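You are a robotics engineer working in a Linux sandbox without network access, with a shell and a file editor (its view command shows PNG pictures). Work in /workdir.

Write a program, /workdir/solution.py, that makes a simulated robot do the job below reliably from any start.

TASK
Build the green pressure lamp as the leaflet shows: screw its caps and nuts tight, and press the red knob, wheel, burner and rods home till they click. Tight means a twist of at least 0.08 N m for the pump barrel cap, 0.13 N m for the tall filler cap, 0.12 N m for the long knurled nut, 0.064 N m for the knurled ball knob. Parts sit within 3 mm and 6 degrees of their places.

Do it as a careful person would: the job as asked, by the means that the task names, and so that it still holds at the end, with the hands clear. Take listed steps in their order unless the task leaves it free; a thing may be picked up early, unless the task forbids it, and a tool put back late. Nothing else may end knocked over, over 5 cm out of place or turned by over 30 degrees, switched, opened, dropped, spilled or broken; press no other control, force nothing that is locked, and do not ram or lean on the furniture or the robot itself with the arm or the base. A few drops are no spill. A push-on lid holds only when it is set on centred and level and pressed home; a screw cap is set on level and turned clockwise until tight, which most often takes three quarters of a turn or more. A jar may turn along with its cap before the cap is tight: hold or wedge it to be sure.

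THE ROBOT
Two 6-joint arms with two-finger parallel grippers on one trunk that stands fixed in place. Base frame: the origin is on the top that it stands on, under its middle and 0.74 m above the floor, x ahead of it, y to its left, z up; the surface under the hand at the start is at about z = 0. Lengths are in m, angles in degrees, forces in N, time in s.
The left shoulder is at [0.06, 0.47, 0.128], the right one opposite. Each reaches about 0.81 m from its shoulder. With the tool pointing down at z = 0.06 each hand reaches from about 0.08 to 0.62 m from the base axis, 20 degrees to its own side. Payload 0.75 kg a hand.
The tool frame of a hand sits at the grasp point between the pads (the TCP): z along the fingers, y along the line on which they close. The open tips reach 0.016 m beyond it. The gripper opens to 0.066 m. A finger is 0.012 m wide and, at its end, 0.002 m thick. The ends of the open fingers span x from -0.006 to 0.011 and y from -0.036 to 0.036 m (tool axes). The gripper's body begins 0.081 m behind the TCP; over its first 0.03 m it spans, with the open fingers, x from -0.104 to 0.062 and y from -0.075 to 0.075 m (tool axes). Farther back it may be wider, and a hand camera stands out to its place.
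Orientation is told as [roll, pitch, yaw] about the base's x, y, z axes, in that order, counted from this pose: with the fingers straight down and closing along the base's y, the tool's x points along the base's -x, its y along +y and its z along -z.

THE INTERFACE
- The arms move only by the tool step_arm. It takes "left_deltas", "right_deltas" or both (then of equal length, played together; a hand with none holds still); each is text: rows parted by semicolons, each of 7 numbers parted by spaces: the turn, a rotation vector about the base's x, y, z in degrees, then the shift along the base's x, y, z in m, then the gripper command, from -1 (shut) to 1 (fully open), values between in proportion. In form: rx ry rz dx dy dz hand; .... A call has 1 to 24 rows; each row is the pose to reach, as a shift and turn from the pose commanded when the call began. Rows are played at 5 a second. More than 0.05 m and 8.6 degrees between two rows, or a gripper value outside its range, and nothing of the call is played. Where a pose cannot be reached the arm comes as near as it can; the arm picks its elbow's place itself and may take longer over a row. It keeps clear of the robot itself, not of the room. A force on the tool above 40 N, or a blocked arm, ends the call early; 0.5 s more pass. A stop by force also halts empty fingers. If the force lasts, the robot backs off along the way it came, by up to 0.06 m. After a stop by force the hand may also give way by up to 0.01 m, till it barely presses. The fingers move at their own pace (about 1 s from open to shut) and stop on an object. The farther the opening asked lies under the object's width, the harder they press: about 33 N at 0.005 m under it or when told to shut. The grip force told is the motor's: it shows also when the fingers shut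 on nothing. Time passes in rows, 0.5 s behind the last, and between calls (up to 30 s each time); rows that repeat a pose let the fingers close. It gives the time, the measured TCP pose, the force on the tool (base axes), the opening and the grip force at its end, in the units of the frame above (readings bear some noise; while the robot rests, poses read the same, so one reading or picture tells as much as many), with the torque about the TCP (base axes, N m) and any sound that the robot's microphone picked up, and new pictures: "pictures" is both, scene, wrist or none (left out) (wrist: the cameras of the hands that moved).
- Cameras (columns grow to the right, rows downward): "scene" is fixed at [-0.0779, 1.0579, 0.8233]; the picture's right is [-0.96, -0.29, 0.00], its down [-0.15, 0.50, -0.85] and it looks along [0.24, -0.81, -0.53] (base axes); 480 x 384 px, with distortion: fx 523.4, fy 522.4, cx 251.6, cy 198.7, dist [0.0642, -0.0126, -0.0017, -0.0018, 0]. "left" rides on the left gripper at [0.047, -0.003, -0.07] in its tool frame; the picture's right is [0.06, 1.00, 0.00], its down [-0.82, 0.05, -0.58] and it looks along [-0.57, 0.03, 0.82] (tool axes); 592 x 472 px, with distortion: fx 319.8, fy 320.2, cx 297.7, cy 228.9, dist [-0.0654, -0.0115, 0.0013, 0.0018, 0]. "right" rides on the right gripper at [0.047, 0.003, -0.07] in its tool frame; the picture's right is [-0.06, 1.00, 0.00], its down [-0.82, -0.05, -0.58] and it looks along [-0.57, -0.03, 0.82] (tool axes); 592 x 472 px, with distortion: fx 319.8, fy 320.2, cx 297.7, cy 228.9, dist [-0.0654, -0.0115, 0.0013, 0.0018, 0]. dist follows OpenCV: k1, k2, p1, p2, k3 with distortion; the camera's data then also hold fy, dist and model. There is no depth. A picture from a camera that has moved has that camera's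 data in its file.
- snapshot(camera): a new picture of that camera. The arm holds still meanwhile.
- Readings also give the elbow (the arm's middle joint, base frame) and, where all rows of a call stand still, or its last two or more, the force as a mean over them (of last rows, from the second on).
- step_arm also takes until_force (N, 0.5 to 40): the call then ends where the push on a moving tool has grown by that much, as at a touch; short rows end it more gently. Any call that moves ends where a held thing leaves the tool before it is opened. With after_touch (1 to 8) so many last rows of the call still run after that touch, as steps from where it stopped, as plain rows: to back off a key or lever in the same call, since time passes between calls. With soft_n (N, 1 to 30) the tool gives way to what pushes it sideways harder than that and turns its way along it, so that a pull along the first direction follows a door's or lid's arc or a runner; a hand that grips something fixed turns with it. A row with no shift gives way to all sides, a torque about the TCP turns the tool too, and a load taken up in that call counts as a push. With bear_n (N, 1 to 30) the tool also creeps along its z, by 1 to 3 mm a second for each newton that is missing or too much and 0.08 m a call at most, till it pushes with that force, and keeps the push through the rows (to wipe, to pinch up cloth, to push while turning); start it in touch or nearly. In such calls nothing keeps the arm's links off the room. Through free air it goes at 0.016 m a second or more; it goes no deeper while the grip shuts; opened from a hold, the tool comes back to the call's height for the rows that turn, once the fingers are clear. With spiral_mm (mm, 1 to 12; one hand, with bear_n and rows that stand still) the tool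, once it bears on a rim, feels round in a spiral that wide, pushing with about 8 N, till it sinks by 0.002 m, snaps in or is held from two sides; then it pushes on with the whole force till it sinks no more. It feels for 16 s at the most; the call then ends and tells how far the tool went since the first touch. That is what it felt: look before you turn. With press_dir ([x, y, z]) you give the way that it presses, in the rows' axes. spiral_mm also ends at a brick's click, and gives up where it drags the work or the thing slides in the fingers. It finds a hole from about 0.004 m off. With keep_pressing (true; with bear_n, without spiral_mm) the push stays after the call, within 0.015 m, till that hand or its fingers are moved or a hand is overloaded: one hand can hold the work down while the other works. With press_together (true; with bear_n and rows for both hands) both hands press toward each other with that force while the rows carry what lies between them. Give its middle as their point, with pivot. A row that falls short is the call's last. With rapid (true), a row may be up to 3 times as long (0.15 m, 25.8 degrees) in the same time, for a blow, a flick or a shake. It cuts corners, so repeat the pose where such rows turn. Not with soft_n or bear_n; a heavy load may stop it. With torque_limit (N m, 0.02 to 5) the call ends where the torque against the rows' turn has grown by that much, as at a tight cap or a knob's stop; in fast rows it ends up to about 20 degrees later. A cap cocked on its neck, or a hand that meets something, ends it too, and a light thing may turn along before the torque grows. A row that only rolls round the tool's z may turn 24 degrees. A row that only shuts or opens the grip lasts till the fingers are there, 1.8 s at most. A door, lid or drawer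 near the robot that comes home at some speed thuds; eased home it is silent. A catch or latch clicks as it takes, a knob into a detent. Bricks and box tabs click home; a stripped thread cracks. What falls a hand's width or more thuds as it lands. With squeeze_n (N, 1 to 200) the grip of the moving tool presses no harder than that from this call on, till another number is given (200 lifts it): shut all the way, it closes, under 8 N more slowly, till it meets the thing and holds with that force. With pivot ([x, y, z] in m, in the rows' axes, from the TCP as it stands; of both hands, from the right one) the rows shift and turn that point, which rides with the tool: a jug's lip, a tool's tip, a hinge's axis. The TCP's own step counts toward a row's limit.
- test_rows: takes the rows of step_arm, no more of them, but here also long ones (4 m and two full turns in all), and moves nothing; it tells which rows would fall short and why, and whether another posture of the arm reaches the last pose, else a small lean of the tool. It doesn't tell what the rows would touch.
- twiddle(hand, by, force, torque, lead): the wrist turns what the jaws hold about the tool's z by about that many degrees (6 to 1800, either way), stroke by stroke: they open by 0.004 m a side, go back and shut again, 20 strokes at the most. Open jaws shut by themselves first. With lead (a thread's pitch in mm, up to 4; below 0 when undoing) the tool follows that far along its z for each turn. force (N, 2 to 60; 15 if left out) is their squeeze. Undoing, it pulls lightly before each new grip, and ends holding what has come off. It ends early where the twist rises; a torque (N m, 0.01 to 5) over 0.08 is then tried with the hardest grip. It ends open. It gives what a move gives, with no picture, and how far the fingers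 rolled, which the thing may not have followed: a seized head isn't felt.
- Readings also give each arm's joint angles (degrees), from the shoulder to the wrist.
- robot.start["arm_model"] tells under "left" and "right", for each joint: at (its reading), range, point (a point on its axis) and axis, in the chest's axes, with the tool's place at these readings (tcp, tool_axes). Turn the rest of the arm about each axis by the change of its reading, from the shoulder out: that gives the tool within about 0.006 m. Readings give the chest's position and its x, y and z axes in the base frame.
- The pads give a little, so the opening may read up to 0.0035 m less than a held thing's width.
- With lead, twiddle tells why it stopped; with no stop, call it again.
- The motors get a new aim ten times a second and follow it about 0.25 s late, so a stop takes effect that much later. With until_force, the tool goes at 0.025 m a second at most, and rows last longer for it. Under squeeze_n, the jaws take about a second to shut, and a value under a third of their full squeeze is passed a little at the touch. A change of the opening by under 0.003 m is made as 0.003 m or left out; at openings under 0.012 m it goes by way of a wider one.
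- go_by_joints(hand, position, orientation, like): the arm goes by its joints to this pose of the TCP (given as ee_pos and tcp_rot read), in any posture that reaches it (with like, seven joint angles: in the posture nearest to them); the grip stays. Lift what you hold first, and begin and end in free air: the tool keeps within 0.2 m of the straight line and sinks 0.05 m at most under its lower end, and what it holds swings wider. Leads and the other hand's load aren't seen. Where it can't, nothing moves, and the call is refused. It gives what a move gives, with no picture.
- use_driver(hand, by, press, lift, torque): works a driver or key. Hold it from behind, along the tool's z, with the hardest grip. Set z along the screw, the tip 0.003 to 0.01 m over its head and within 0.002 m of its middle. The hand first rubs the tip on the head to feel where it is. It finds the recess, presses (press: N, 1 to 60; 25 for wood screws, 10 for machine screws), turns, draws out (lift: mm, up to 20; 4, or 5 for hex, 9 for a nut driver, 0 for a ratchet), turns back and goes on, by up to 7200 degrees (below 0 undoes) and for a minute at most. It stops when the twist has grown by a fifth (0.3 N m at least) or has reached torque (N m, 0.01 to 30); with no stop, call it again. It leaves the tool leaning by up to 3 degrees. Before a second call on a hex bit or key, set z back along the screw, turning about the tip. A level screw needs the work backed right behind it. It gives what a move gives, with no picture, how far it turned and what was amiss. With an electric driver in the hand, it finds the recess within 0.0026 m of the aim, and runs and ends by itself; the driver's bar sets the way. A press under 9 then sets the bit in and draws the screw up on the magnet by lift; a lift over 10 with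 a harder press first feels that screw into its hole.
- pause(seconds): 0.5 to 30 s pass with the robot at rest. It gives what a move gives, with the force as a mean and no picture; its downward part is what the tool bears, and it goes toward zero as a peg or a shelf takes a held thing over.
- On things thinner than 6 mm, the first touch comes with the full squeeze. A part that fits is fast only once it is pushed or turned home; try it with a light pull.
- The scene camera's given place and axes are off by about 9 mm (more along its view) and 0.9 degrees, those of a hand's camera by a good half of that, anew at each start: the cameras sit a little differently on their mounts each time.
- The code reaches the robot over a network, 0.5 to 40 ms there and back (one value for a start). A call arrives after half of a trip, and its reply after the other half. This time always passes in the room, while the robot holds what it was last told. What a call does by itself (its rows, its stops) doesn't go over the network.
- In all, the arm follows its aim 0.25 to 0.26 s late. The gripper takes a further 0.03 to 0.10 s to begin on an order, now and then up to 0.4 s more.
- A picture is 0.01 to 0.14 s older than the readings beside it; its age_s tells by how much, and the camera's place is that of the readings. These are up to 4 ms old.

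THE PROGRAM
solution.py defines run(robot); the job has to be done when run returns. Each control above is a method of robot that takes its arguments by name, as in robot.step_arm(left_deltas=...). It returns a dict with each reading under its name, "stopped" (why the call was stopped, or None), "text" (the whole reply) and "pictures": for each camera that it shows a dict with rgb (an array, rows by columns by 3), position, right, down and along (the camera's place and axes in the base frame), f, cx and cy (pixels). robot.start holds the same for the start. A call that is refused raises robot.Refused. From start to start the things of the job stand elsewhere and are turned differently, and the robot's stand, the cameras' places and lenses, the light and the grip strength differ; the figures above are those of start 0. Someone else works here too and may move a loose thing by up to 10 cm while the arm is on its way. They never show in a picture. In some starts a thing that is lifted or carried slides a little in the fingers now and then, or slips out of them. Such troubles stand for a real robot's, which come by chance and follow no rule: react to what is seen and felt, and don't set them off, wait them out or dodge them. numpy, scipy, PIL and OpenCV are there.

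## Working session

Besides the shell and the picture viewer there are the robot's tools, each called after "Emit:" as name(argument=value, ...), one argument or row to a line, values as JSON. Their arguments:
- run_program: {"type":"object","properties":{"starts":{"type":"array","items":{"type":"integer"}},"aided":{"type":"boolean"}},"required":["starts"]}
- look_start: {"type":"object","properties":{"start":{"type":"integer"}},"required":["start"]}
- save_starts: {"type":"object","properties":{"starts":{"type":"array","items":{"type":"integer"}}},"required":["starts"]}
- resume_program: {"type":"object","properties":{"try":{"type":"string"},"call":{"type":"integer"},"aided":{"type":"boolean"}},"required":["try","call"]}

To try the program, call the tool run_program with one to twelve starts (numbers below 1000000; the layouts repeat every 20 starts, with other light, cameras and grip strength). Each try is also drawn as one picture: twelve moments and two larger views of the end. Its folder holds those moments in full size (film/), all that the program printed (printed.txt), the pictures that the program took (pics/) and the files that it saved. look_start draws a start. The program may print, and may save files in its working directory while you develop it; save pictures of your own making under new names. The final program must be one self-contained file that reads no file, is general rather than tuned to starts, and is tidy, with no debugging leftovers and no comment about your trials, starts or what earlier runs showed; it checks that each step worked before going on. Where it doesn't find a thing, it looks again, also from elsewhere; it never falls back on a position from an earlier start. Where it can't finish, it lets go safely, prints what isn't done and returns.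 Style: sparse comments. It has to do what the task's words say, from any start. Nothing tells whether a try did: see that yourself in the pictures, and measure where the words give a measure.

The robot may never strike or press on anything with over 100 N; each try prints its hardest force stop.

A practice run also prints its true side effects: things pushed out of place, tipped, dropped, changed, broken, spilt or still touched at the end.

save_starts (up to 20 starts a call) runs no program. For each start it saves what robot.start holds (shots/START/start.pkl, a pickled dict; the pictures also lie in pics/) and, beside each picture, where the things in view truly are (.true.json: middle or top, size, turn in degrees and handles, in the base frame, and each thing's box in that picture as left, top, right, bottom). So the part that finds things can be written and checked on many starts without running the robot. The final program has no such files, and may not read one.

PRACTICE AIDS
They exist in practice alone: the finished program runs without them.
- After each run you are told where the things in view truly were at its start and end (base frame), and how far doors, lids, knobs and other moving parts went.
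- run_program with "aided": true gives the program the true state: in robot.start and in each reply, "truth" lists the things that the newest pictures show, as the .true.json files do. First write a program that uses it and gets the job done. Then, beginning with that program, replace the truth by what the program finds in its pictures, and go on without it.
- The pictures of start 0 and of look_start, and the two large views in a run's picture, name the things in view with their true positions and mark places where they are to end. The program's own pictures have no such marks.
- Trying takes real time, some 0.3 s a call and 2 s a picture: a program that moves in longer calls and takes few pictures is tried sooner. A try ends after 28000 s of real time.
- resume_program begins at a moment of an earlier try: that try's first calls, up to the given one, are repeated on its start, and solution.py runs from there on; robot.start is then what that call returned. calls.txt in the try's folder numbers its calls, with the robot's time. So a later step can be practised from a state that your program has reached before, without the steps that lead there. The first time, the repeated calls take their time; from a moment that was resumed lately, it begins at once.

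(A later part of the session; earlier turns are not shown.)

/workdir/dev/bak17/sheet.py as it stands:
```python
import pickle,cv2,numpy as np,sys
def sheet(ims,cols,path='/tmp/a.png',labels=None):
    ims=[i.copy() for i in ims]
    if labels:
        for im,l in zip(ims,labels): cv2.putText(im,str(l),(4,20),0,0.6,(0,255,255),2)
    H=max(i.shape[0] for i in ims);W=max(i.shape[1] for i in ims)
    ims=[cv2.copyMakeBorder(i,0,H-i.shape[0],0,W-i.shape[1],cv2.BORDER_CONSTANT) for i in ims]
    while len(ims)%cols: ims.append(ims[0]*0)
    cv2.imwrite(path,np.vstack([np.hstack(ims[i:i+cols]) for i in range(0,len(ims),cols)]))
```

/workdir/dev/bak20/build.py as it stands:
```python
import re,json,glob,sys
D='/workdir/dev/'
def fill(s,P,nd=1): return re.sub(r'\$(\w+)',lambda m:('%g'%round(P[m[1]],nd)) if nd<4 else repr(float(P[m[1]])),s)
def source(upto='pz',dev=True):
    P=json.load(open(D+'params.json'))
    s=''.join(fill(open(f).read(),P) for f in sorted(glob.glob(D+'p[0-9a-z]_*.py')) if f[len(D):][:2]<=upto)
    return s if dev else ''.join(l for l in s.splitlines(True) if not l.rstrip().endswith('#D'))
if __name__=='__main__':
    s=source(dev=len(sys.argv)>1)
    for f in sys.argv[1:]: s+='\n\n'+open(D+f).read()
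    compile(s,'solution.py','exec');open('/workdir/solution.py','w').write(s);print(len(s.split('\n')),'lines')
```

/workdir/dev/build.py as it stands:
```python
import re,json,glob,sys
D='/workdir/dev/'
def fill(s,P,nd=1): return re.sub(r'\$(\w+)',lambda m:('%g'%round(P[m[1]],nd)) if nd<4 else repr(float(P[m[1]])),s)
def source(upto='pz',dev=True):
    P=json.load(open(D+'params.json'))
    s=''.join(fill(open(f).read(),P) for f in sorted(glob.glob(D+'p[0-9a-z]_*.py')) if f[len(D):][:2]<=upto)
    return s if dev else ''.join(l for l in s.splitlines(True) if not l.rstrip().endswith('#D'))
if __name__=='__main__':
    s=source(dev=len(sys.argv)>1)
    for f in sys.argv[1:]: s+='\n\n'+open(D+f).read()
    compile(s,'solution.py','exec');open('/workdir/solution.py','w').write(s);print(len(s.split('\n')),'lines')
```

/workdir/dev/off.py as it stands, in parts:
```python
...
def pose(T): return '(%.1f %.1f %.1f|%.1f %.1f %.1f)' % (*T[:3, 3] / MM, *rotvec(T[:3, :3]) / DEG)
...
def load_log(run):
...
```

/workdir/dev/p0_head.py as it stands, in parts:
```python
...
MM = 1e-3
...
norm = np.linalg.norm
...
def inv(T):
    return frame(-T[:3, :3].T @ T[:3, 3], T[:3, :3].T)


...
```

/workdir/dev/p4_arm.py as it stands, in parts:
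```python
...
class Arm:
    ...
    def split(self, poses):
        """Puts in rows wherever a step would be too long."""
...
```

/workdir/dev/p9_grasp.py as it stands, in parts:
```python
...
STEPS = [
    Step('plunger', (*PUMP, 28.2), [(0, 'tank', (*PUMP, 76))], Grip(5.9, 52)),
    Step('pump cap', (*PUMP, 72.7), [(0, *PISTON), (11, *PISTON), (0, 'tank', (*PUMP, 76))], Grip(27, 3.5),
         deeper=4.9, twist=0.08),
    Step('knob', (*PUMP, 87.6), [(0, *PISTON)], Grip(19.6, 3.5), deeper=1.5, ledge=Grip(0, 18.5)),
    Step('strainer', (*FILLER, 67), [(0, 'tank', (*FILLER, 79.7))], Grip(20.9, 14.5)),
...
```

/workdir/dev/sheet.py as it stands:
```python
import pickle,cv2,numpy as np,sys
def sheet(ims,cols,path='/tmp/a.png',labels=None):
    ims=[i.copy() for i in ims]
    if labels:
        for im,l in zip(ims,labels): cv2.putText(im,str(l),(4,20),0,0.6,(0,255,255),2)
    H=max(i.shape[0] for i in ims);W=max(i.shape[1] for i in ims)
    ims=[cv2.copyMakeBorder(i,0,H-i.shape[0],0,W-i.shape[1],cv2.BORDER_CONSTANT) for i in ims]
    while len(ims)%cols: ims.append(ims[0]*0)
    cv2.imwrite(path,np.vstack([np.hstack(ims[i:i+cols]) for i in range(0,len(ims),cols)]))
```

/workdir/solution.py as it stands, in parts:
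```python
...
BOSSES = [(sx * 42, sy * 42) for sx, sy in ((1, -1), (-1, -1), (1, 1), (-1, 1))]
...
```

```bash
cd /workdir/dev; cat p0_head.py | head -70; cat dbg.py | head -80
```

```text
"""Builds the green pressure lamp with two arms, guided by their hand cameras."""
import contextlib
import copy
import itertools
import re

import cv2
import numpy as np
from scipy.linalg import block_diag
from scipy.spatial import ConvexHull, cKDTree
from scipy.spatial.transform import Rotation

cv2.setNumThreads(1)
MM = 1e-3
DEG = np.pi / 180
X, Y, Z = np.eye(3)
norm = np.linalg.norm


class Trouble(Exception):
    """A step went wrong; it may be tried again."""


# ---------------------------------------------------------------- poses (4 x 4, metres and radians)

def rot(v):
    return cv2.Rodrigues(np.asarray(v, float))[0]


def rotvec(R):
    return Rotation.from_matrix(R).as_rotvec()


def frame(t=(0, 0, 0), R=None):
    T = np.eye(4)
    T[:3, 3] = t
    if R is not None:
        T[:3, :3] = R
    return T


def spot(x, y, z, yaw=0.0):
    """A level pose, from millimetres and degrees."""
    return frame(np.array([x, y, z]) * MM, rot(Z * yaw * DEG))


def inv(T):
    return frame(-T[:3, :3].T @ T[:3, 3], T[:3, :3].T)


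def apply(T, P):
    return np.asarray(P) @ T[:3, :3].T + T[:3, 3]


def nudge(T, d):
    """T shifted by d[:3] and turned about its own origin by d[3:], in the outer axes."""
    return frame(T[:3, 3] + d[:3], rot(d[3:]) @ T[:3, :3])


def gap(A, B):
    """The nudge that takes B to A."""
    return np.r_[A[:3, 3] - B[:3, 3], rotvec(A[:3, :3] @ B[:3, :3].T)]


def shifted(T, v):
    return frame(T[:3, 3] + v, T[:3, :3])


def unit(v):
    return v / np.maximum(norm(v, axis=-1, keepdims=True), 1e-12)
# ---- development logging
import os, pickle, time, traceback, sys
np.set_printoptions(precision=2, suppress=True, linewidth=200)
START = int(os.getcwd().split('start')[-1]) if 'start' in os.getcwd() else -1
OUT, LOG = open('out.txt', 'w'), open('log.pkl', 'wb')
LIMIT = 1e9
class TimeUp(Exception): pass
class Rec:
    def __init__(s, robot):
        s.r, s.start, s.Refused, s.n, s.clock = robot, robot.start, robot.Refused, 0, 0
    def __getattr__(s, name):
        def f(**k):
            if s.clock > LIMIT: raise TimeUp()
            try: r = getattr(s.r, name)(**k)
            except s.Refused as e:
                say('REFUSED', name, e); pickle.dump((name, k, str(e)), LOG); raise
            s.n += 1; s.clock = r.get('clock', s.clock); s.truth = r.get('truth')
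            pickle.dump((name, k, {**r, 'pictures': {c: {a: b for a, b in p.items() if a != 'rgb'} for c, p in (r.get('pictures') or {}).items()}}), LOG); LOG.flush()
            extra = [l for l in r.get('text', '').split('\n') if l and not l.startswith(('clock', 'left', 'right', 'chest'))]
            if name != 'snapshot' and (extra or r.get('stopped')): say('   >>', name, r.get('stopped'), '|'.join(extra)[:400])
            return r
        return f
REC = None
def say(*a): print('%d/%.0f' % (REC.n, REC.clock) if REC else '', *a, file=OUT, flush=True)
KEY = {'pump cap': 'pump barrel cap', 'filler cap': 'tall filler cap', 'nut': 'long knurled nut', 'ball': 'knurled ball knob'}
NOW = None
def truly():
    return [(t['yaw'], t['centre'][2]) for t in getattr(REC, 'truth', None) or [] if t['name'] == KEY.get(NOW)] if REC and 'truth' in vars(REC) else ''
def pose(T): return '(%.1f %.1f %.1f|%.1f %.1f %.1f)' % (*T[:3, 3] / MM, *rotvec(T[:3, :3]) / DEG)
_fit = World.fit
def fit_logged(self, views, things, *a, **k):
    before = [t.T for t in things]; cam = views[0].arm.camera()
    q = _fit(self, views, things, *a, **k)
    say('  fit', ''.join(v.arm.side[0] + str(v.n) for v in views), [t.name for t in things] if len(things) < 4 else len(things), '%.2f' % q, self.count, 'cam %.1f' % (norm(gap(cam, views[0].T)[:3]) / MM),
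        ' '.join('%s %.1f' % (t.name, norm(gap(t.T, b)[:3]) / MM) for t, b in zip(things, before) if norm(gap(t.T, b)[:3]) > .5 * MM))
    note(self, views, things, q)
    return q
def note(self, views, things, q):
    for view in views: pickle.dump(('fit', view.n, dict(side=view.arm.side, T=view.arm.camera(), q=q, hand={a.side: (a.T, a.opening) for a in self.arms}, fitted=[t.name for t in things], things={n: t.T for n, t in self.things.items()})), LOG)
_track = track
def track(views, part, *a):
    r = _track(views, part, *a); note(views[0].arm.world, views, [part], r); return r
World.fit = fit_logged
_snap = World.snap
def snap_logged(self, arm):
    view = _snap(self, arm); view.n = REC.n; return view
World.snap = snap_logged
def wrap_run(f):
    def run(robot):
        global REC
        REC = Rec(robot); t0 = time.time()
        pickle.dump(('start', None, {**robot.start, 'pictures': {c: {a: b for a, b in p.items() if a != 'rgb'} for c, p in robot.start['pictures'].items()}}), LOG)
        try: f(REC)
        except Exception: say(traceback.format_exc())
        say('END wall %.0f cpu %.0f' % (time.time() - t0, time.process_time())); LOG.flush()
    return run
def report(world):
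    import json, glob
    NAMES={'leather-cupped plunger':'plunger','fuel strainer':'strainer','perforated collar':'collar','burner plate':'plate','brass heat baffle':'baffle','straight generator':'generator','clean glass globe':'globe','frame top ring':'ring','green enamel hood':'hood','pump barrel cap':'pump cap','red pump knob':'knob','tall filler cap':'filler cap','black valve handwheel':'wheel','long knurled nut':'nut','twin-mantle burner':'burner'}
    tr = {NAMES.get(t['name']): np.array(t['centre']) for f in glob.glob(f'/workdir/shots/{START%20}/pics/*.true.json') for t in json.load(open(f))['things']}
    org = np.r_[tr['plate'][:2] - [.11, .175], 0]
    say('SURVEY', ' '.join('%s:%s' % (n, 'MISSING' if n not in world.things else '%.0f' % (norm(apply(world.things[n].T, (world.things[n].cloud.max(0) + world.things[n].cloud.min(0)) / 2) - tr[n] + org) / MM) if n in tr else pose(world.things[n].T)) for n in ZONES))

import io, glob
class _P(pickle.Pickler):
    def persistent_id(s, o):
        if isinstance(o, Rec): return 'robot'
        if isinstance(o, type) and globals().get(o.__name__) is o and o.__module__ == Rec.__module__: return o.__name__
class _U(pickle.Unpickler):
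    def persistent_load(s, k): return REC if k == 'robot' else globals()[k]
def checkpoint(world, tag):
    data = dict(P=world.P, members=[m.side if isinstance(m, Arm) else m.name for m in world.members],
                arms={a.side: {k: v for k, v in vars(a).items() if k not in ('world', 'other', 'fingers', 'held', 'body', 'forearm', 'view')} for a in world.arms},
                things={n: (t.local, None if t.parent is None else t.parent.name, t.slot, t.firm) for n, t in world.kit.items()}, known=list(world.things))
    pickle.dump(data, open('ck_%.1f.pkl' % REC.clock, 'wb')); say('CHECKPOINT', tag)
def restore(robot):
    f = sorted(glob.glob('/workdir/runs/*_start%d/ck_%.1f.pkl' % (START, robot.start['clock'])))[-1]
    d = pickle.load(open(f, 'rb')); world = World.__new__(World)
    world.robot, world.P, world.sounds = robot, d['P'], []
    world.troubles, world.last_seen, world.fixed, world.setbacks = (Trouble, robot.Refused, ValueError), {}, set(), 0
```

```bash
cd /workdir/dev; R=020 /tmp/seg 124 "rod 1" | grep -E "plan|observe.*local \(4|observe.*local \(3|inspect|TROUBLE|>>|press" | cut -c1-200 | sed -n 1,60p; sed -n 80,140p dbg.py; cat > /tmp/v.py <<'E'
from off import *
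import numpy as np
from scipy.spatial.transform import Rotation as Ro
import glob
for d in sorted(glob.glob('/workdir/runs/020_start*')):
    L=load_log(d.split('/')[-1]) if True else None
    fits=[e for e in L if e[0]=='fit'] if isinstance(L,list) else None
    print(d, type(L)); break
E
OMP_NUM_THREADS=1 PYTHONPATH=$PYTHONPATH:. python /tmp/v.py; cat off.py
```

```text
1285/1235   plan rod 1 left to tank (-42.0 42.0 114.0|0.0 0.0 0.0) cost 2.1 = 0.7 + 1.4 lean 30 turn 270>285 [-57.  23.  66. -16.  63.  28.] total 3.3
1306/1258    observe rod 1 True (4.2 384.8 59.1|0.1 0.1 0.1) local (37.2 0.0 70.4|-109.8 -110.5 29.8)
1310/1263    observe rod 1 True (-37.7 44.2 151.3|0.6 0.5 9.0) local (37.6 -0.2 69.8|-109.8 -110.6 29.6)
1315/1266    observe rod 1 True (-37.9 39.5 144.2|-0.2 0.1 9.1) local (37.7 -0.1 69.8|-109.8 -110.6 29.7)
1320/1268    observe rod 1 True (-37.0 38.6 136.4|-0.0 0.2 9.0) local (37.5 -0.1 69.7|-109.9 -110.7 29.5)
1331/1275    observe rod 1 True (-37.4 39.2 126.1|0.7 0.8 8.8) local (39.0 -0.1 68.6|-109.2 -109.9 30.5)
1339/1283   inspect rod 1 [0.72 0.56] [118. 107.] [0.47 0.22] best 0.72 lead 0.25 (-38.3 39.5 125.8|-0.9 0.9 9.1)
1342/1286   inspect rod 1 [0.68 0.55] [247. 204.] [0.45 0.19] best 0.68 lead 0.25 (-37.7 40.2 126.3|-0.2 0.0 9.1)
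1342/1286   plan rod 1 right to tank (42.0 -42.0 114.0|0.0 0.0 0.0) cost 1.8 = 1.1 + 0.6 lean 20 turn 15>75 [ 39.  10.  83.  15.  69. -32.] total 1.8
1397/1332    observe rod 1 True (40.8 -48.6 126.3|0.2 -0.2 54.4) local (44.3 -39.5 114.1|0.1 -0.3 60.2)
1400/1334   inspect rod 1 [0.7  0.59] [118.  98.] [0.47 0.24] best 0.70 lead 0.23 (41.4 -47.7 126.0|0.6 -1.0 54.4)
1403/1337   inspect rod 1 [0.66 0.59] [219. 177.] [0.42 0.23] best 0.66 lead 0.20 (40.6 -49.1 125.9|-0.1 -0.0 54.4)
1403/1337   plan rod 1 right to tank (42.0 -42.0 114.0|0.0 0.0 0.0) cost 1.2 = 0.6 + 0.6 lean 20 turn 15>60 [ 42.   9.  84.   9.  66. -14.] total 1.2
1458/1376    observe rod 1 True (40.5 -49.2 126.1|0.1 -0.1 39.6) local (44.4 -39.7 114.0|0.1 -0.2 45.4)
1461/1378   inspect rod 1 [0.68 0.6 ] [120.  98.] [0.45 0.24] best 0.68 lead 0.21 (41.4 -47.9 126.0|0.8 -1.0 39.6)
1464/1381   inspect rod 1 [0.65 0.57] [219. 179.] [0.42 0.22] best 0.65 lead 0.20 (40.5 -49.4 125.9|0.0 -0.0 39.6)
1464/1381   plan rod 1 right to tank (42.0 -42.0 114.0|0.0 0.0 0.0) cost 1.2 = 0.6 + 0.6 lean 20 turn 30>60 [ 42.   9.  84.   9.  66. -14.] total 1.2
1517/1418    observe rod 1 True (40.4 -49.4 125.9|0.0 0.1 23.4) local (44.3 -39.7 113.8|0.0 -0.1 29.3)
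1520/1420   inspect rod 1 [0.7 0.6] [116.  98.] [0.47 0.25] best 0.70 lead 0.22 (40.1 -49.7 125.2|-0.4 0.7 23.4)
1523/1423   inspect rod 1 [0.65 0.6 ] [219. 181.] [0.42 0.24] best 0.65 lead 0.18 (40.6 -49.1 125.8|0.2 -0.1 23.4)
1523/1423   plan rod 1 right to tank (42.0 -42.0 114.0|0.0 0.0 0.0) cost 1.2 = 0.6 + 0.6 lean 20 turn 45>60 [ 42.   9.  84.   9.  66. -13.] total 1.2
1575/1461    observe rod 1 True (40.7 -49.2 126.0|0.0 0.0 9.6) local (44.4 -39.7 113.8|0.0 -0.1 15.4)
1578/1462   inspect rod 1 [0.67 0.56] [118.  98.] [0.43 0.2 ] best 0.67 lead 0.23 (40.2 -49.8 125.8|-0.2 0.3 9.6)
1581/1465   inspect rod 1 [0.65 0.58] [219. 178.] [0.42 0.22] best 0.65 lead 0.20 (40.8 -48.8 125.9|0.4 -0.1 9.6)
1581/1465   plan rod 1 right to tank (42.0 -42.0 114.0|0.0 0.0 0.0) cost 1.2 = 0.6 + 0.6 lean 20 turn 60>60 [ 42.   9.  84.   9.  66. -14.] total 1.2
1631/1500    observe rod 1 True (40.7 -49.2 126.0|0.2 -0.1 -6.4) local (44.4 -39.5 113.9|0.3 -0.2 -0.5)
1634/1502   inspect rod 1 [0.71 0.57] [118. 109.] [0.46 0.23] best 0.71 lead 0.23 (40.3 -49.9 125.2|-0.7 0.4 -6.4)
1637/1504   inspect rod 1 [0.69 0.6 ] [219. 180.] [0.46 0.24] best 0.69 lead 0.21 (40.9 -49.2 125.8|0.1 -0.2 -6.4)
1637/1504   plan rod 1 right to tank (42.0 -42.0 114.0|0.0 0.0 0.0) cost 1.2 = 0.6 + 0.6 lean 20 turn 75>60 [ 42.   9.  84.   9.  66. -13.] total 1.2
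1689/1541    observe rod 1 True (40.5 -49.5 125.9|0.2 -0.0 -20.9) local (44.4 -40.0 113.8|0.2 -0.1 -15.1)
    world.troubles, world.last_seen, world.fixed, world.setbacks = (Trouble, robot.Refused, ValueError), {}, set(), 0
    world.board = Thing('board', SHAPES['board'])
    world.kit = {name: Thing(name, SHAPES[name.rstrip(' 1234')]) for name in ('tank', *PARTS)}
    for n, (local, parent, slot, firm) in d['things'].items():
        t = world.kit[n]; t.local, t.parent, t.slot, t.firm = local, world.kit.get(parent, world.board if parent == 'board' else None), slot, firm
    world.things = {n: world.kit.get(n, world.board) for n in d['known']}
    world.arms = [Arm.__new__(Arm), Arm.__new__(Arm)]; world.left, world.right = world.arms
    for a, side, o in zip(world.arms, ('left', 'right'), world.arms[::-1]):
        vars(a).update(d['arms'][side]); a.world, a.other, a.held = world, o, None
        a.fingers = [Thing('finger', FINGERS[k], frame(k * Y * a.opening / 2), parent=a) for k in (-1, 1)]
        a.body, a.forearm = Thing('hand', HAND, parent=a), Thing('forearm', FOREARM)
    for a in world.arms: world.snap(a)
    world.members = [getattr(world, n) if n in ('left', 'right') else world.kit[n] for n in d['members']]
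    say('RESTORED', f); return world
def begin(robot):
    if robot.start['clock'] > 1: return restore(robot)
    world = World(robot); survey(world); report(world); checkpoint(world, 'survey'); return world
STEP = {s.name: s for s in STEPS}
def do(world, names):
    global NOW
    for n in names:
        NOW = n; say('STEP', n); t0 = REC.clock
        ok = build_in(world, STEP[n])
        say('RESULT', n, ok, '%.0fs' % (REC.clock - t0), pose(world.things[n].local) if n in world.things else 'lost', world.sounds)
        if not any(a.held for a in world.arms): checkpoint(world, n)
        if not ok: return False
    return True
ALL = [s.name for s in STEPS]
/workdir/runs/020_start111 <class 'tuple'>
import pickle,json,sys,os,time,glob
sys.path.insert(0,'/workdir/dev')
import build
say=truly=lambda *a:None
def pose(T): return '(%.1f %.1f %.1f|%.1f %.1f %.1f)' % (*T[:3, 3] / MM, *rotvec(T[:3, :3]) / DEG)
exec(build.source())
from sheet import sheet
if os.path.exists('/tmp/a.png'): os.remove('/tmp/a.png')
np.set_printoptions(precision=2,suppress=True,linewidth=200)
class Fake:
    class Refused(Exception): pass
    def __init__(s,start): s.start=start;s.now=start
    def step_arm(s,**k): return s.now
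    def snapshot(s,camera): return s.now
def draw(view,E,k=1,crop=None,col=(255,0,255),gam=.8):
    im=(255*(view.rgb[:,:,::-1].clip(0,255)/255)**gam).astype(np.uint8)
    im=cv2.resize(im,None,fx=k,fy=k,interpolation=cv2.INTER_CUBIC)
    if E is not None:
        u,v=view.pixels(E.uv)
        for a,b in zip((u+.5)*k-.5,(v+.5)*k-.5): cv2.circle(im,(int(a*16),int(b*16)),int(11 if k<3 else 18),col,-1,cv2.LINE_AA,4)
    if crop is not None:
        c=np.array(view.pixels(view.project(np.array([crop[0]]))))[:,0]*k; h=crop[1]
        im=cv2.getRectSubPix(im,(2*h,2*h),(float(c[0]),float(c[1])))
    return im[::-1,::-1]
NAMES={'leather-cupped plunger':'plunger','fuel strainer':'strainer','perforated collar':'collar','burner plate':'plate','brass heat baffle':'baffle','straight generator':'generator','clean glass globe':'globe','frame top ring':'ring','green enamel hood':'hood','pump barrel cap':'pump cap','red pump knob':'knob','tall filler cap':'filler cap','black valve handwheel':'wheel','long knurled nut':'nut','twin-mantle burner':'burner','frame rod':'rod'}
def truth_of(st):
    o={}
    for f in glob.glob(f'/workdir/shots/{st%20}/pics/*.true.json'):
        j=json.load(open(f))
        for t in (j if isinstance(j,list) else j.get('things',j.get('truth'))): o[NAMES.get(t['name'],t['name'])]=t
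    return o
def origin(tr): return np.array([tr['plate']['centre'][0]-.110,tr['plate']['centre'][1]-.175,0])
def load_log(run):
    d=glob.glob(f'/workdir/runs/{run}')[0];f=open(d+'/log.pkl','rb');L=[]
    try:
        while 1: L.append(pickle.load(f))
    except (EOFError,pickle.UnpicklingError): pass
    calls={};fits={};n=0
    for a,b,c in L:
        if a=='start': calls[0]=('start',{},c)
        elif a=='fit': fits.setdefault(b,[]).append(c)
        elif a!='note' and not isinstance(c,str): n+=1;calls[n]=(a,b,c)
    return d,calls,fits
def pic(d,calls,n,cam=None):
    P=calls[n][2]['pictures'];cam=cam or list(P)[0]
    k=sum(cam in calls[i][2]['pictures'] for i in range(n))
    F=sorted(glob.glob(f'{d}/pics/*_{cam}.png'),key=lambda f:int(os.path.basename(f).split('_')[0]))
    return {**P[cam],'rgb':cv2.imread(F[k])[:,:,::-1]}
def logged_view(d,calls,fits,n,k=-1):
    f=fits[n][k];v=View(pic(d,calls,n),f['T'],(4.78,.235,-.415));v.n=n;v.side=f['side']
    v.things={m:Thing(m,SHAPES[m.rstrip(' 1234')],T) for m,T in f['things'].items()}
    v.fingers=[Thing('finger',FINGERS[s],T@frame(s*Y*o/2)) for T,o in f['hand'].values() for s in(-1,1)]
    v.scene=[*v.things.values(),*v.fingers];v.fitted=f['fitted'];return v
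def show(items,cols=3,k=1,crop=None,only=None,plain=False):
    ims=[];lab=[]
    for run,ns in items:
        d,calls,fits=load_log(run)
        for n in ns:
            if n in fits:
                v=logged_view(d,calls,fits,n);th=[t for t in v.scene if only is None or t.name in only]
                c=None if crop is None else ((apply(v.things[crop[0]].T,np.array(crop[1])*MM) if isinstance(crop[0],str) else np.array(crop[1])*MM),crop[2])
                if plain: ims.append(draw(v,None,k,c));lab.append(n)
                ims.append(draw(v,Edges(v,th,v.scene,4),k,c))
            else: ims.append(pic(d,calls,n)['rgb'][::-1,::-1,::-1])
            lab.append(f'{run[-3:]} {n}')
    sheet(ims,cols,labels=lab)
class Replay:
    class Refused(Exception): pass
    def __init__(s,run):
        s.d,s.calls,s.fits=load_log(run);s.n=0;s.start=s.calls[0][2]
    def next_view(s,w):
        while s.n+1 in s.calls:
            a,k,r=s.calls[s.n+1]
            if a=='snapshot':
                v=w.snap(w.left if k['camera']=='left' else w.right);v.n=s.n;return v
            w.call('step_arm')
    def step_arm(s,**k): s.n+=1;return s.calls[s.n][2]
    def snapshot(s,camera): s.n+=1;return {'pictures':{camera:pic(s.d,s.calls,s.n)}}
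def joint_log(run,side,n0,n1):
    d,calls,fits=load_log(run)
    rb=Fake(calls[0][2]);w=World(rb);a=getattr(w,side);cmd=None;D=[]
    for n in range(1,n1+1):
        name,k,r=calls[n]
        if name=='snapshot': continue
        if name=='go_by_joints' and k['hand']==side: cmd=shifted(read_pose(k['position'],k['orientation']),-a.shoulder)
        elif k.get(side+'_deltas') and cmd is not None:
            R=np.array(k[side+'_deltas'].split(';')[-1].split(),float);cmd=nudge(cmd,np.r_[R[3:6],R[:3]*DEG])
        else: continue
        a.read(r)
        if cmd is not None and n>=n0:
            T,J=jacobian(a.q);D.append(np.r_[n,(angles(cmd)-a.q)/DEG,J.T@np.r_[a.force,a.moment],a.force,a.reading[2,3]*1e3,a.q/DEG,r[side+'_grip_force']])
    return np.array(D)
def snaps(run,a,b,side=None):
    d,calls,fits=load_log(run)
    return [n for n in calls if a<=n<=b and calls[n][0]=='snapshot' and (side is None or calls[n][1]['camera'][0]==side)]
```

```bash
cd /workdir/dev; cat > /tmp/v.py <<'E'
from off import *
for d in sorted(glob.glob('/workdir/runs/020_start*')):
    _,calls,fits=load_log(d.split('/')[-1])
    last=None
    for n in sorted(fits):
        f=fits[n][-1]
        if f['fitted']==['globe'] or ('globe' in f['fitted'] and len(f['fitted'])<3): break
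        last=f
    th=last['things']
    s=d[-3:]+' plate '+pose(inv(th['tank'])@th['plate'])
    for k,at in enumerate(BOSSES):
        r=th['rod %d'%(k+1)]
        a=(inv(th['tank'])@r)[:3,3]/MM; b=(inv(th['plate'])@r)[:3,3]/MM
        e=lambda p:min(norm(p[:2]-np.array(x)) for x in BOSSES)
        s+='  %.1f/%.1f z%.1f/%.1f'%(e(a),e(b),a[2],b[2])
    print(s)
E
OMP_NUM_THREADS=1 PYTHONPATH=$PYTHONPATH:. python /tmp/v.py
```

```text
111 plate (-0.5 -0.2 109.9|0.1 -0.1 0.4)  0.3/0.1 z112.9/3.0  0.6/0.2 z112.9/3.0  1.1/0.4 z113.0/3.0  1.7/1.6 z112.9/3.0
114 plate (0.1 -0.2 109.9|0.0 -0.0 -0.0)  0.3/0.0 z113.0/3.1  0.0/0.2 z112.9/3.0  0.6/0.4 z113.2/3.2  0.3/0.1 z113.4/3.5
115 plate (0.6 -0.5 110.0|0.1 -0.0 -0.6)  0.8/0.2 z113.0/3.0  0.7/0.5 z113.1/3.2  1.6/0.1 z113.2/3.1  1.2/0.4 z112.9/2.8
118 plate (-0.4 -0.5 110.0|-0.0 -0.1 0.6)  0.1/0.0 z113.0/3.0  1.0/0.2 z113.0/3.0  0.9/0.1 z113.1/3.1  1.6/2.9 z113.1/3.2
119 plate (0.5 -0.5 110.0|0.1 -0.1 0.3)  0.7/0.1 z113.3/3.2  1.1/0.3 z112.8/2.9  0.4/0.2 z113.1/3.0  0.8/0.1 z113.2/3.2
121 plate (0.6 -0.6 109.9|0.1 -0.1 0.9)  1.4/0.1 z113.0/3.1  2.1/0.5 z113.0/3.2  0.8/0.7 z112.8/2.8  1.1/0.2 z112.9/2.9
122 plate (-0.5 -0.3 109.9|0.1 -0.1 0.2)  0.5/0.2 z112.8/2.8  0.5/0.2 z112.7/3.0  1.3/0.8 z113.0/2.9  0.9/0.5 z113.6/3.7
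123 plate (0.6 -0.6 110.0|0.1 -0.1 0.4)  0.9/0.2 z113.1/3.0  0.8/0.4 z113.0/3.1  1.5/2.0 z112.7/2.5  0.7/0.3 z112.8/2.7
124 plate (0.6 0.4 110.0|0.1 -0.1 2.3)  3.1/0.2 z113.8/3.8  299.3/300.4 z-0.1/-110.6  345.0/346.0 z-0.1/-110.6  304.6/305.5 z-0.2/-110.5
126 plate (0.6 -0.6 110.1|0.1 -0.1 0.7)  1.2/0.3 z112.8/2.7  1.5/0.0 z112.8/2.9  1.0/1.0 z113.1/2.9  1.2/0.1 z113.1/3.0
129 plate (0.5 -0.4 110.0|0.1 -0.0 1.0)  1.2/0.2 z113.0/3.0  1.2/0.6 z112.9/3.0  1.0/0.5 z113.1/3.1  0.5/0.7 z112.7/2.7
136 plate (0.7 -0.4 110.0|0.1 -0.0 -0.0)  0.9/0.2 z113.1/3.2  0.7/0.1 z113.0/3.1  1.5/2.3 z113.2/3.1  0.8/0.1 z113.2/3.1
```

```bash
cd /workdir/dev; cat > /tmp/v.py <<'E'
from off import *
import re,collections
nom={s.name:s.place.local[:3,3]/MM for s in STEPS}
D=collections.defaultdict(list)
for f in sorted(glob.glob('/workdir/runs/0[12][0789]_start*/out.txt')):
    if not re.search('/(018|019|020)_',f): continue
    prev=None
    for l in open(f):
        m=re.search(r'observe (.*) (True|False) \(.*local \((\S+) (\S+) (\S+)\|(\S+) (\S+) (\S+)\)',l)
        if m and m[2]=='True':
            p=np.array(m.groups()[2:],float); n=m[1]
            d=p[:3]-nom[n]
            if norm(d[:2])<6 and abs(d[2])<13 and norm(p[3:5])<12: D[n].append((norm(d[:2]),d[2],norm(p[3:5])))
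for n in nom:
    a=np.array(D[n]); print('%-11s'%n,len(a),'aside',np.percentile(a[:,0],[50,90,100]),'dz',np.percentile(a[:,1],[0,50,100]),'tilt',np.percentile(a[:,2],[50,100]))
E
OMP_NUM_THREADS=1 PYTHONPATH=$PYTHONPATH:. python /tmp/v.py; R=020 /tmp/seg 129 nut | grep -v " fit " | cut -c1-190 | sed -n '/hold/,$p' | grep -v creep | head -70
```

```text
plunger     37 aside [1.04 1.84 3.98] dz [-0.4  0.2  1.5] tilt [0.41 4.88]
pump cap    323 aside [0.41 0.78 1.7 ] dz [-5.5 -3.2  1.5] tilt [1.5  6.82]
knob        72 aside [0.55 1.06 1.65] dz [-1.5 -0.9  0.4] tilt [2.06 5.09]
strainer    36 aside [0.8  1.09 1.28] dz [-0.6 -0.3  0.1] tilt [1.31 2.5 ]
wheel       72 aside [0.45 0.71 1.1 ] dz [-2.3  -1.05  2.6 ] tilt [1.56 3.34]
filler cap  344 aside [0.5  0.9  3.11] dz [-5.5 -3.   3.5] tilt [1.28 3.41]
collar      34 aside [1.12 1.43 1.58] dz [-0.2  0.   0.2] tilt [0.28 0.45]
plate       34 aside [0.7  0.94 1.06] dz [-0.4 -0.1  0.8] tilt [0.2  0.58]
baffle      34 aside [0.5  0.72 0.94] dz [-0.3 -0.1  0.1] tilt [0.2  0.42]
generator   34 aside [0.41 0.78 1.13] dz [-0.6 -0.2  0.9] tilt [0.25 2.26]
nut         418 aside [0.42 0.95 1.5 ] dz [-6.2 -3.6  0.9] tilt [1.6  3.13]
burner      68 aside [0.71 1.63 2.75] dz [-2.1 -0.8  1.1] tilt [0.22 1.51]
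rod 1       40 aside [1.21 3.33 4.85] dz [-1.4 -1.   0.2] tilt [0.41 2.9 ]
rod 2       33 aside [0.82 3.09 3.89] dz [-1.9 -1.1 -0.2] tilt [0.45 2.72]
rod 3       33 aside [1.26 3.09 4.18] dz [-1.3 -0.8  0.1] tilt [0.7  2.75]
rod 4       31 aside [0.81 1.61 2.77] dz [-1.4 -0.9  0.7] tilt [0.51 1.99]
globe       32 aside [1.68 2.11 2.28] dz [0.  0.4 1.1] tilt [0.28 1.2 ]
ring        32 aside [1.  1.7 1.8] dz [-11.3 -10.8  -1.6] tilt [0.22 3.88]
hood        29 aside [0.61 1.28 1.4 ] dz [0.2 0.5 0.9] tilt [0.14 0.32]
ball        2499 aside [0.82 1.3  1.75] dz [-6.2 -4.   0.4] tilt [2.51 4.03]
1039/982   hold left cost 5.9 lean 4 turn 285 angle 180 [ -65.03   37.01   46.91   -1.06   92.37 -105.39]
1039/982   hold right cost 2.7 lean 0 turn 225 angle 180 [ 63.39  30.48  58.87  -1.47  91.75 -43.95]
1039/982   watch 53 best 2.43 own 0.26 far 0.19 slope 14
1054/998    at grasp (-0.3 1.1 1.1|-0.4 -0.1 0.0)
1056/1000    gripped opening 20.0 [-3.3 -7.3 -0.1]
1057/1002      turn True 90.0 89.7 [-25.29   7.04 151.19] [3.8 7.1 5.4] twist -0.00 lag 0.57 op 20.0 [(-155.0, 0.147)]
1058/1003      turn True 180.0 179.7 [-25.42   7.69 151.1 ] [2.7 4.  3. ] twist -0.02 lag 0.59 op 19.8 [(115.0, 0.147)]
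1060/1005    widened 38.7 [2.38 3.84 5.83 7.82]
1062/1005    observe nut True (-25.7 8.3 130.6|0.5 1.0 -72.5) local (-27.1 0.6 118.3|0.5 0.9 -62.2)
1062/1005    stroke False borne 0.00 (-27.1 0.6 118.3|0.5 0.9 -62.2) tank (0.5 2.9 12.3|-0.0 0.1 -10.3) [(115.0, 0.147)]
1063/1008      turn True 0.0 0.5 [-25.34   7.2  151.39] [0.8 1.2 0.5] twist -0.05 lag -0.57 op 38.7 [(115.0, 0.147)]
1066/1011    gripped opening 19.8 [4.  5.8 3.4]
1067/1013      turn True 90.0 89.6 [-25.47   7.74 151.28] [1.8 3.  0.1] twist -0.02 lag 0.59 op 19.8 [(27.0, 0.146)]
1068/1015      turn True 180.0 179.6 [-26.18   8.2  151.  ] [0.8 0.1 0.3] twist -0.01 lag 0.59 op 19.5 [(-62.0, 0.146)]
1070/1017    widened 38.5 [2.5  4.49 6.   7.99]
1072/1017    observe nut True (-26.4 8.7 130.1|0.7 0.9 -72.5) local (-27.1 0.7 117.8|0.7 0.9 -62.1)
1072/1017    stroke False borne 0.00 (-27.1 0.7 117.8|0.7 0.9 -62.1) tank (-0.1 3.1 12.3|-0.0 0.1 -10.4) [(-62.0, 0.146)]
1073/1020      turn True 0.0 0.4 [-25.86   7.76 151.31] [2.  5.  1.8] twist -0.06 lag -0.57 op 38.5 [(-62.0, 0.146)]
1078/1024    gripped opening 19.5 [-0.5 -0.5 -1.2]
1079/1026      turn True 90.0 89.5 [-27.27   8.26 151.7 ] [1.7 4.3 0.6] twist -0.00 lag 0.66 op 18.7 [(-142.0, 0.146)]
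1080/1028      turn True 180.0 179.5 [-27.28   8.99 151.4 ] [4.8 9.3 6.1] twist -0.02 lag 0.67 op 18.5 [(129.0, 0.146)]
1082/1031    widened 38.5 [2.04 4.03 5.75 7.51]
1084/1031    observe nut True (-26.8 8.4 129.2|1.0 1.0 -72.1) local (-27.0 0.8 116.9|1.0 0.9 -62.1)
1084/1031    stroke False borne 0.00 (-27.0 0.8 116.9|1.0 0.9 -62.1) tank (-0.6 2.9 12.3|-0.0 0.1 -10.0) [(129.0, 0.146)]
1085/1034      turn True 0.0 0.4 [-26.99   8.28 151.32] [-1.4 -3.9 -3.1] twist -0.05 lag -0.72 op 38.5 [(129.0, 0.146)]
1090/1038    gripped opening 19.8 [-1.5 -5.4 -0.5]
1091/1040      turn True 90.0 89.5 [-27.56   7.27 147.06] [1.  3.6 1.4] twist -0.02 lag 0.71 op 19.8 [(40.0, 0.145)]
1092/1042      turn True 180.0 179.5 [-27.24   8.22 146.76] [ 0.8  3.  -0.6] twist -0.02 lag 0.72 op 19.8 [(-50.0, 0.145)]
1094/1044    widened 38.7 [2.4  4.39 5.22 5.22]
1096/1044    observe nut True (-27.3 7.9 128.9|1.2 1.1 -71.9) local (-27.1 0.9 116.5|1.2 1.1 -62.1)
1096/1044    stroke False borne 0.00 (-27.1 0.9 116.5|1.2 1.1 -62.1) tank (-1.0 2.4 12.3|-0.0 0.1 -9.7) [(-50.0, 0.145)]
1097/1046      turn True 0.0 0.4 [-26.94   7.3  146.63] [0.6 2.8 0.3] twist -0.05 lag -0.71 op 38.7 [(-50.0, 0.145)]
1102/1051    gripped opening 19.5 [ 2.5  2.7 -0.6]
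1103/1053      turn True 90.0 89.5 [-30.37   6.06 146.86] [-2.3 -2.3  0.3] twist 0.01 lag 0.73 op 19.5 [(-136.0, 0.145)]
1104/1055      turn True 180.0 179.5 [-29.4    6.97 146.37] [3.5 7.6 2.7] twist -0.03 lag 0.69 op 19.5 [(134.0, 0.144)]
1106/1057    widened 38.5 [1.21 2.66 4.65 5.03]
1108/1057    observe nut True (-28.7 5.1 128.5|1.0 1.0 -70.1) local (-27.1 1.0 116.2|1.0 0.9 -62.1)
1108/1057    stroke False borne 0.00 (-27.1 1.0 116.2|1.0 0.9 -62.1) tank (-2.3 0.3 12.3|-0.0 0.1 -8.0) [(133.0, 0.144)]
1109/1060      turn True 0.0 0.6 [-29.26   5.9  146.18] [-0.2  0.  -0.5] twist -0.02 lag -0.82 op 38.5 [(133.0, 0.144)]
1114/1064    gripped opening 19.5 [-3.3 -5.2 -0.6]
1115/1068      turn True 64.0 63.5 [-28.7    3.97 146.47] [1.9 4.6 1.7] twist -0.05 lag 0.43 op 19.5 [(70.0, 0.144)]
1116/1072      turn True 128.0 127.6 [-28.8    4.64 146.32] [-0.2 -0.7  0. ] twist 0.03 lag 0.32 op 19.5 [(6.0, 0.144)]
1117/1075      turn True 180.0 179.3 [-28.5    5.05 146.2 ] [-1.4 -2.2  0.6] twist -0.02 lag 0.62 op 19.5 [(-45.0, 0.144)]
1119/1077    widened 38.5 [1.98 3.85 4.64 4.64]
1121/1077    observe nut True (-28.9 4.9 128.2|0.9 0.8 -69.9) local (-27.0 1.0 115.8|0.9 0.8 -62.1)
1121/1077    stroke False borne 0.01 (-27.0 1.0 115.8|0.9 0.8 -62.1) tank (-2.5 0.1 12.3|-0.0 0.1 -7.8) [(-45.0, 0.144)]
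1122/1080      turn True 0.0 0.2 [-28.3    4.31 146.27] [0.9 1.7 0.2] twist -0.08 lag -0.69 op 38.5 [(-45.0, 0.144)]
1127/1084    gripped opening 19.5 [1.9 3.7 0.9]
1128/1088      turn True 64.0 63.5 [-28.55   3.87 146.81] [-1.6 -5.4 -1.4] twist 0.00 lag 0.60 op 19.5 [(-109.0, 0.144)]
1129/1092      turn True 128.0 127.7 [-28.7    3.92 146.5 ] [-0.5 -2.  -0.4] twist 0.02 lag 0.45 op 19.5 [(-173.0, 0.143)]
1130/1095      turn True 180.0 179.4 [-28.82   4.34 146.27] [1.9 3.6 2.5] twist 0.00 lag 0.74 op 19.5 [(136.0, 0.143)]
1132/1098    widened 38.5 [2.43 3.87 4.83 4.82]
1134/1098    observe nut True (-29.1 5.2 127.6|0.6 0.7 -70.0) local (-27.1 0.9 115.2|0.7 0.6 -62.1)
1134/1098    stroke False borne 0.01 (-27.1 0.9 115.2|0.7 0.6 -62.1) tank (-2.7 0.5 12.3|-0.0 0.1 -7.9) [(136.0, 0.143)]
1135/1101      turn True 0.0 0.2 [-28.41   3.74 146.19] [-1.6 -2.9 -3.4] twist -0.08 lag -0.60 op 38.5 [(136.0, 0.143)]
1140/1105    gripped opening 19.5 [ 0.  -1.1 -0.8]
1141/1109      turn True 64.0 63.5 [-29.06   4.   146.63] [-3.7 -7.4 -1.8] twist -0.01 lag 0.64 op 19.5 [(73.0, 0.143)]
1142/1113      turn True 128.0 127.6 [-29.3    4.09 146.31] [ 2.   1.5 -1.5] twist 0.00 lag 0.53 op 19.5 [(9.0, 0.143)]
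1143/1116      turn True 180.0 179.6 [-29.42   4.6  146.29] [-0.7 -0.1 -0.2] twist -0.02 lag 0.53 op 19.5 [(-43.0, 0.143)]
1145/1118    widened 38.5 [2.29 3.79 4.68 4.68]
1147/1118    observe nut True (-29.9 5.4 127.1|0.4 0.5 -70.1) local (-27.1 0.7 114.8|0.4 0.5 -62.1)
1147/1118    stroke False borne 0.00 (-27.1 0.7 114.8|0.4 0.5 -62.1) tank (-3.4 0.8 12.3|-0.0 0.1 -8.0) [(-43.0, 0.143)]
1148/1122      turn True 0.0 0.7 [-29.34   4.16 145.93] [3.1 6.1 2.7] twist -0.06 lag -0.84 op 38.5 [(-43.0, 0.143)]
1152/1125    gripped opening 19.5 [2.7 2.3 0.7]
1153/1129      turn True 64.0 63.4 [-29.82   4.38 145.98] [-2.4 -3.8 -0.3] twist 0.01 lag 0.76 op 19.5 [(-106.0, 0.142)]
1154/1136    >> step_arm stopped in row 17 (right hand): the torque grew by the amount asked; the commanded pose is now the measured one stopped in row 17 (right hand): the torque grew by th
1154/1136      turn False 127.0 127.0 [-30.52   4.9  145.8 ] [2.2 5.6 3.2] twist -0.15 lag 0.07 op 19.5 [(-164.0, 0.142)]
1156/1137      turn True 128.4 127.0 [-30.43   4.89 145.8 ] [1.6 2.9 8.8] twist 0.10 lag 1.57 op 19.5 [(-164.0, 0.142)]
1157/1138      turn True 129.9 128.3 [-30.54   4.9  145.79] [2.8 2.5 8.4] twist 0.15 lag 1.82 op 19.5 [(-165.0, 0.142)]
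1158/1139      turn True 131.4 130.0 [-30.52   4.92 145.8 ] [-0.4 -0.2  4.8] twist 0.15 lag 1.57 op 19.5 [(-167.0, 0.142)]
```

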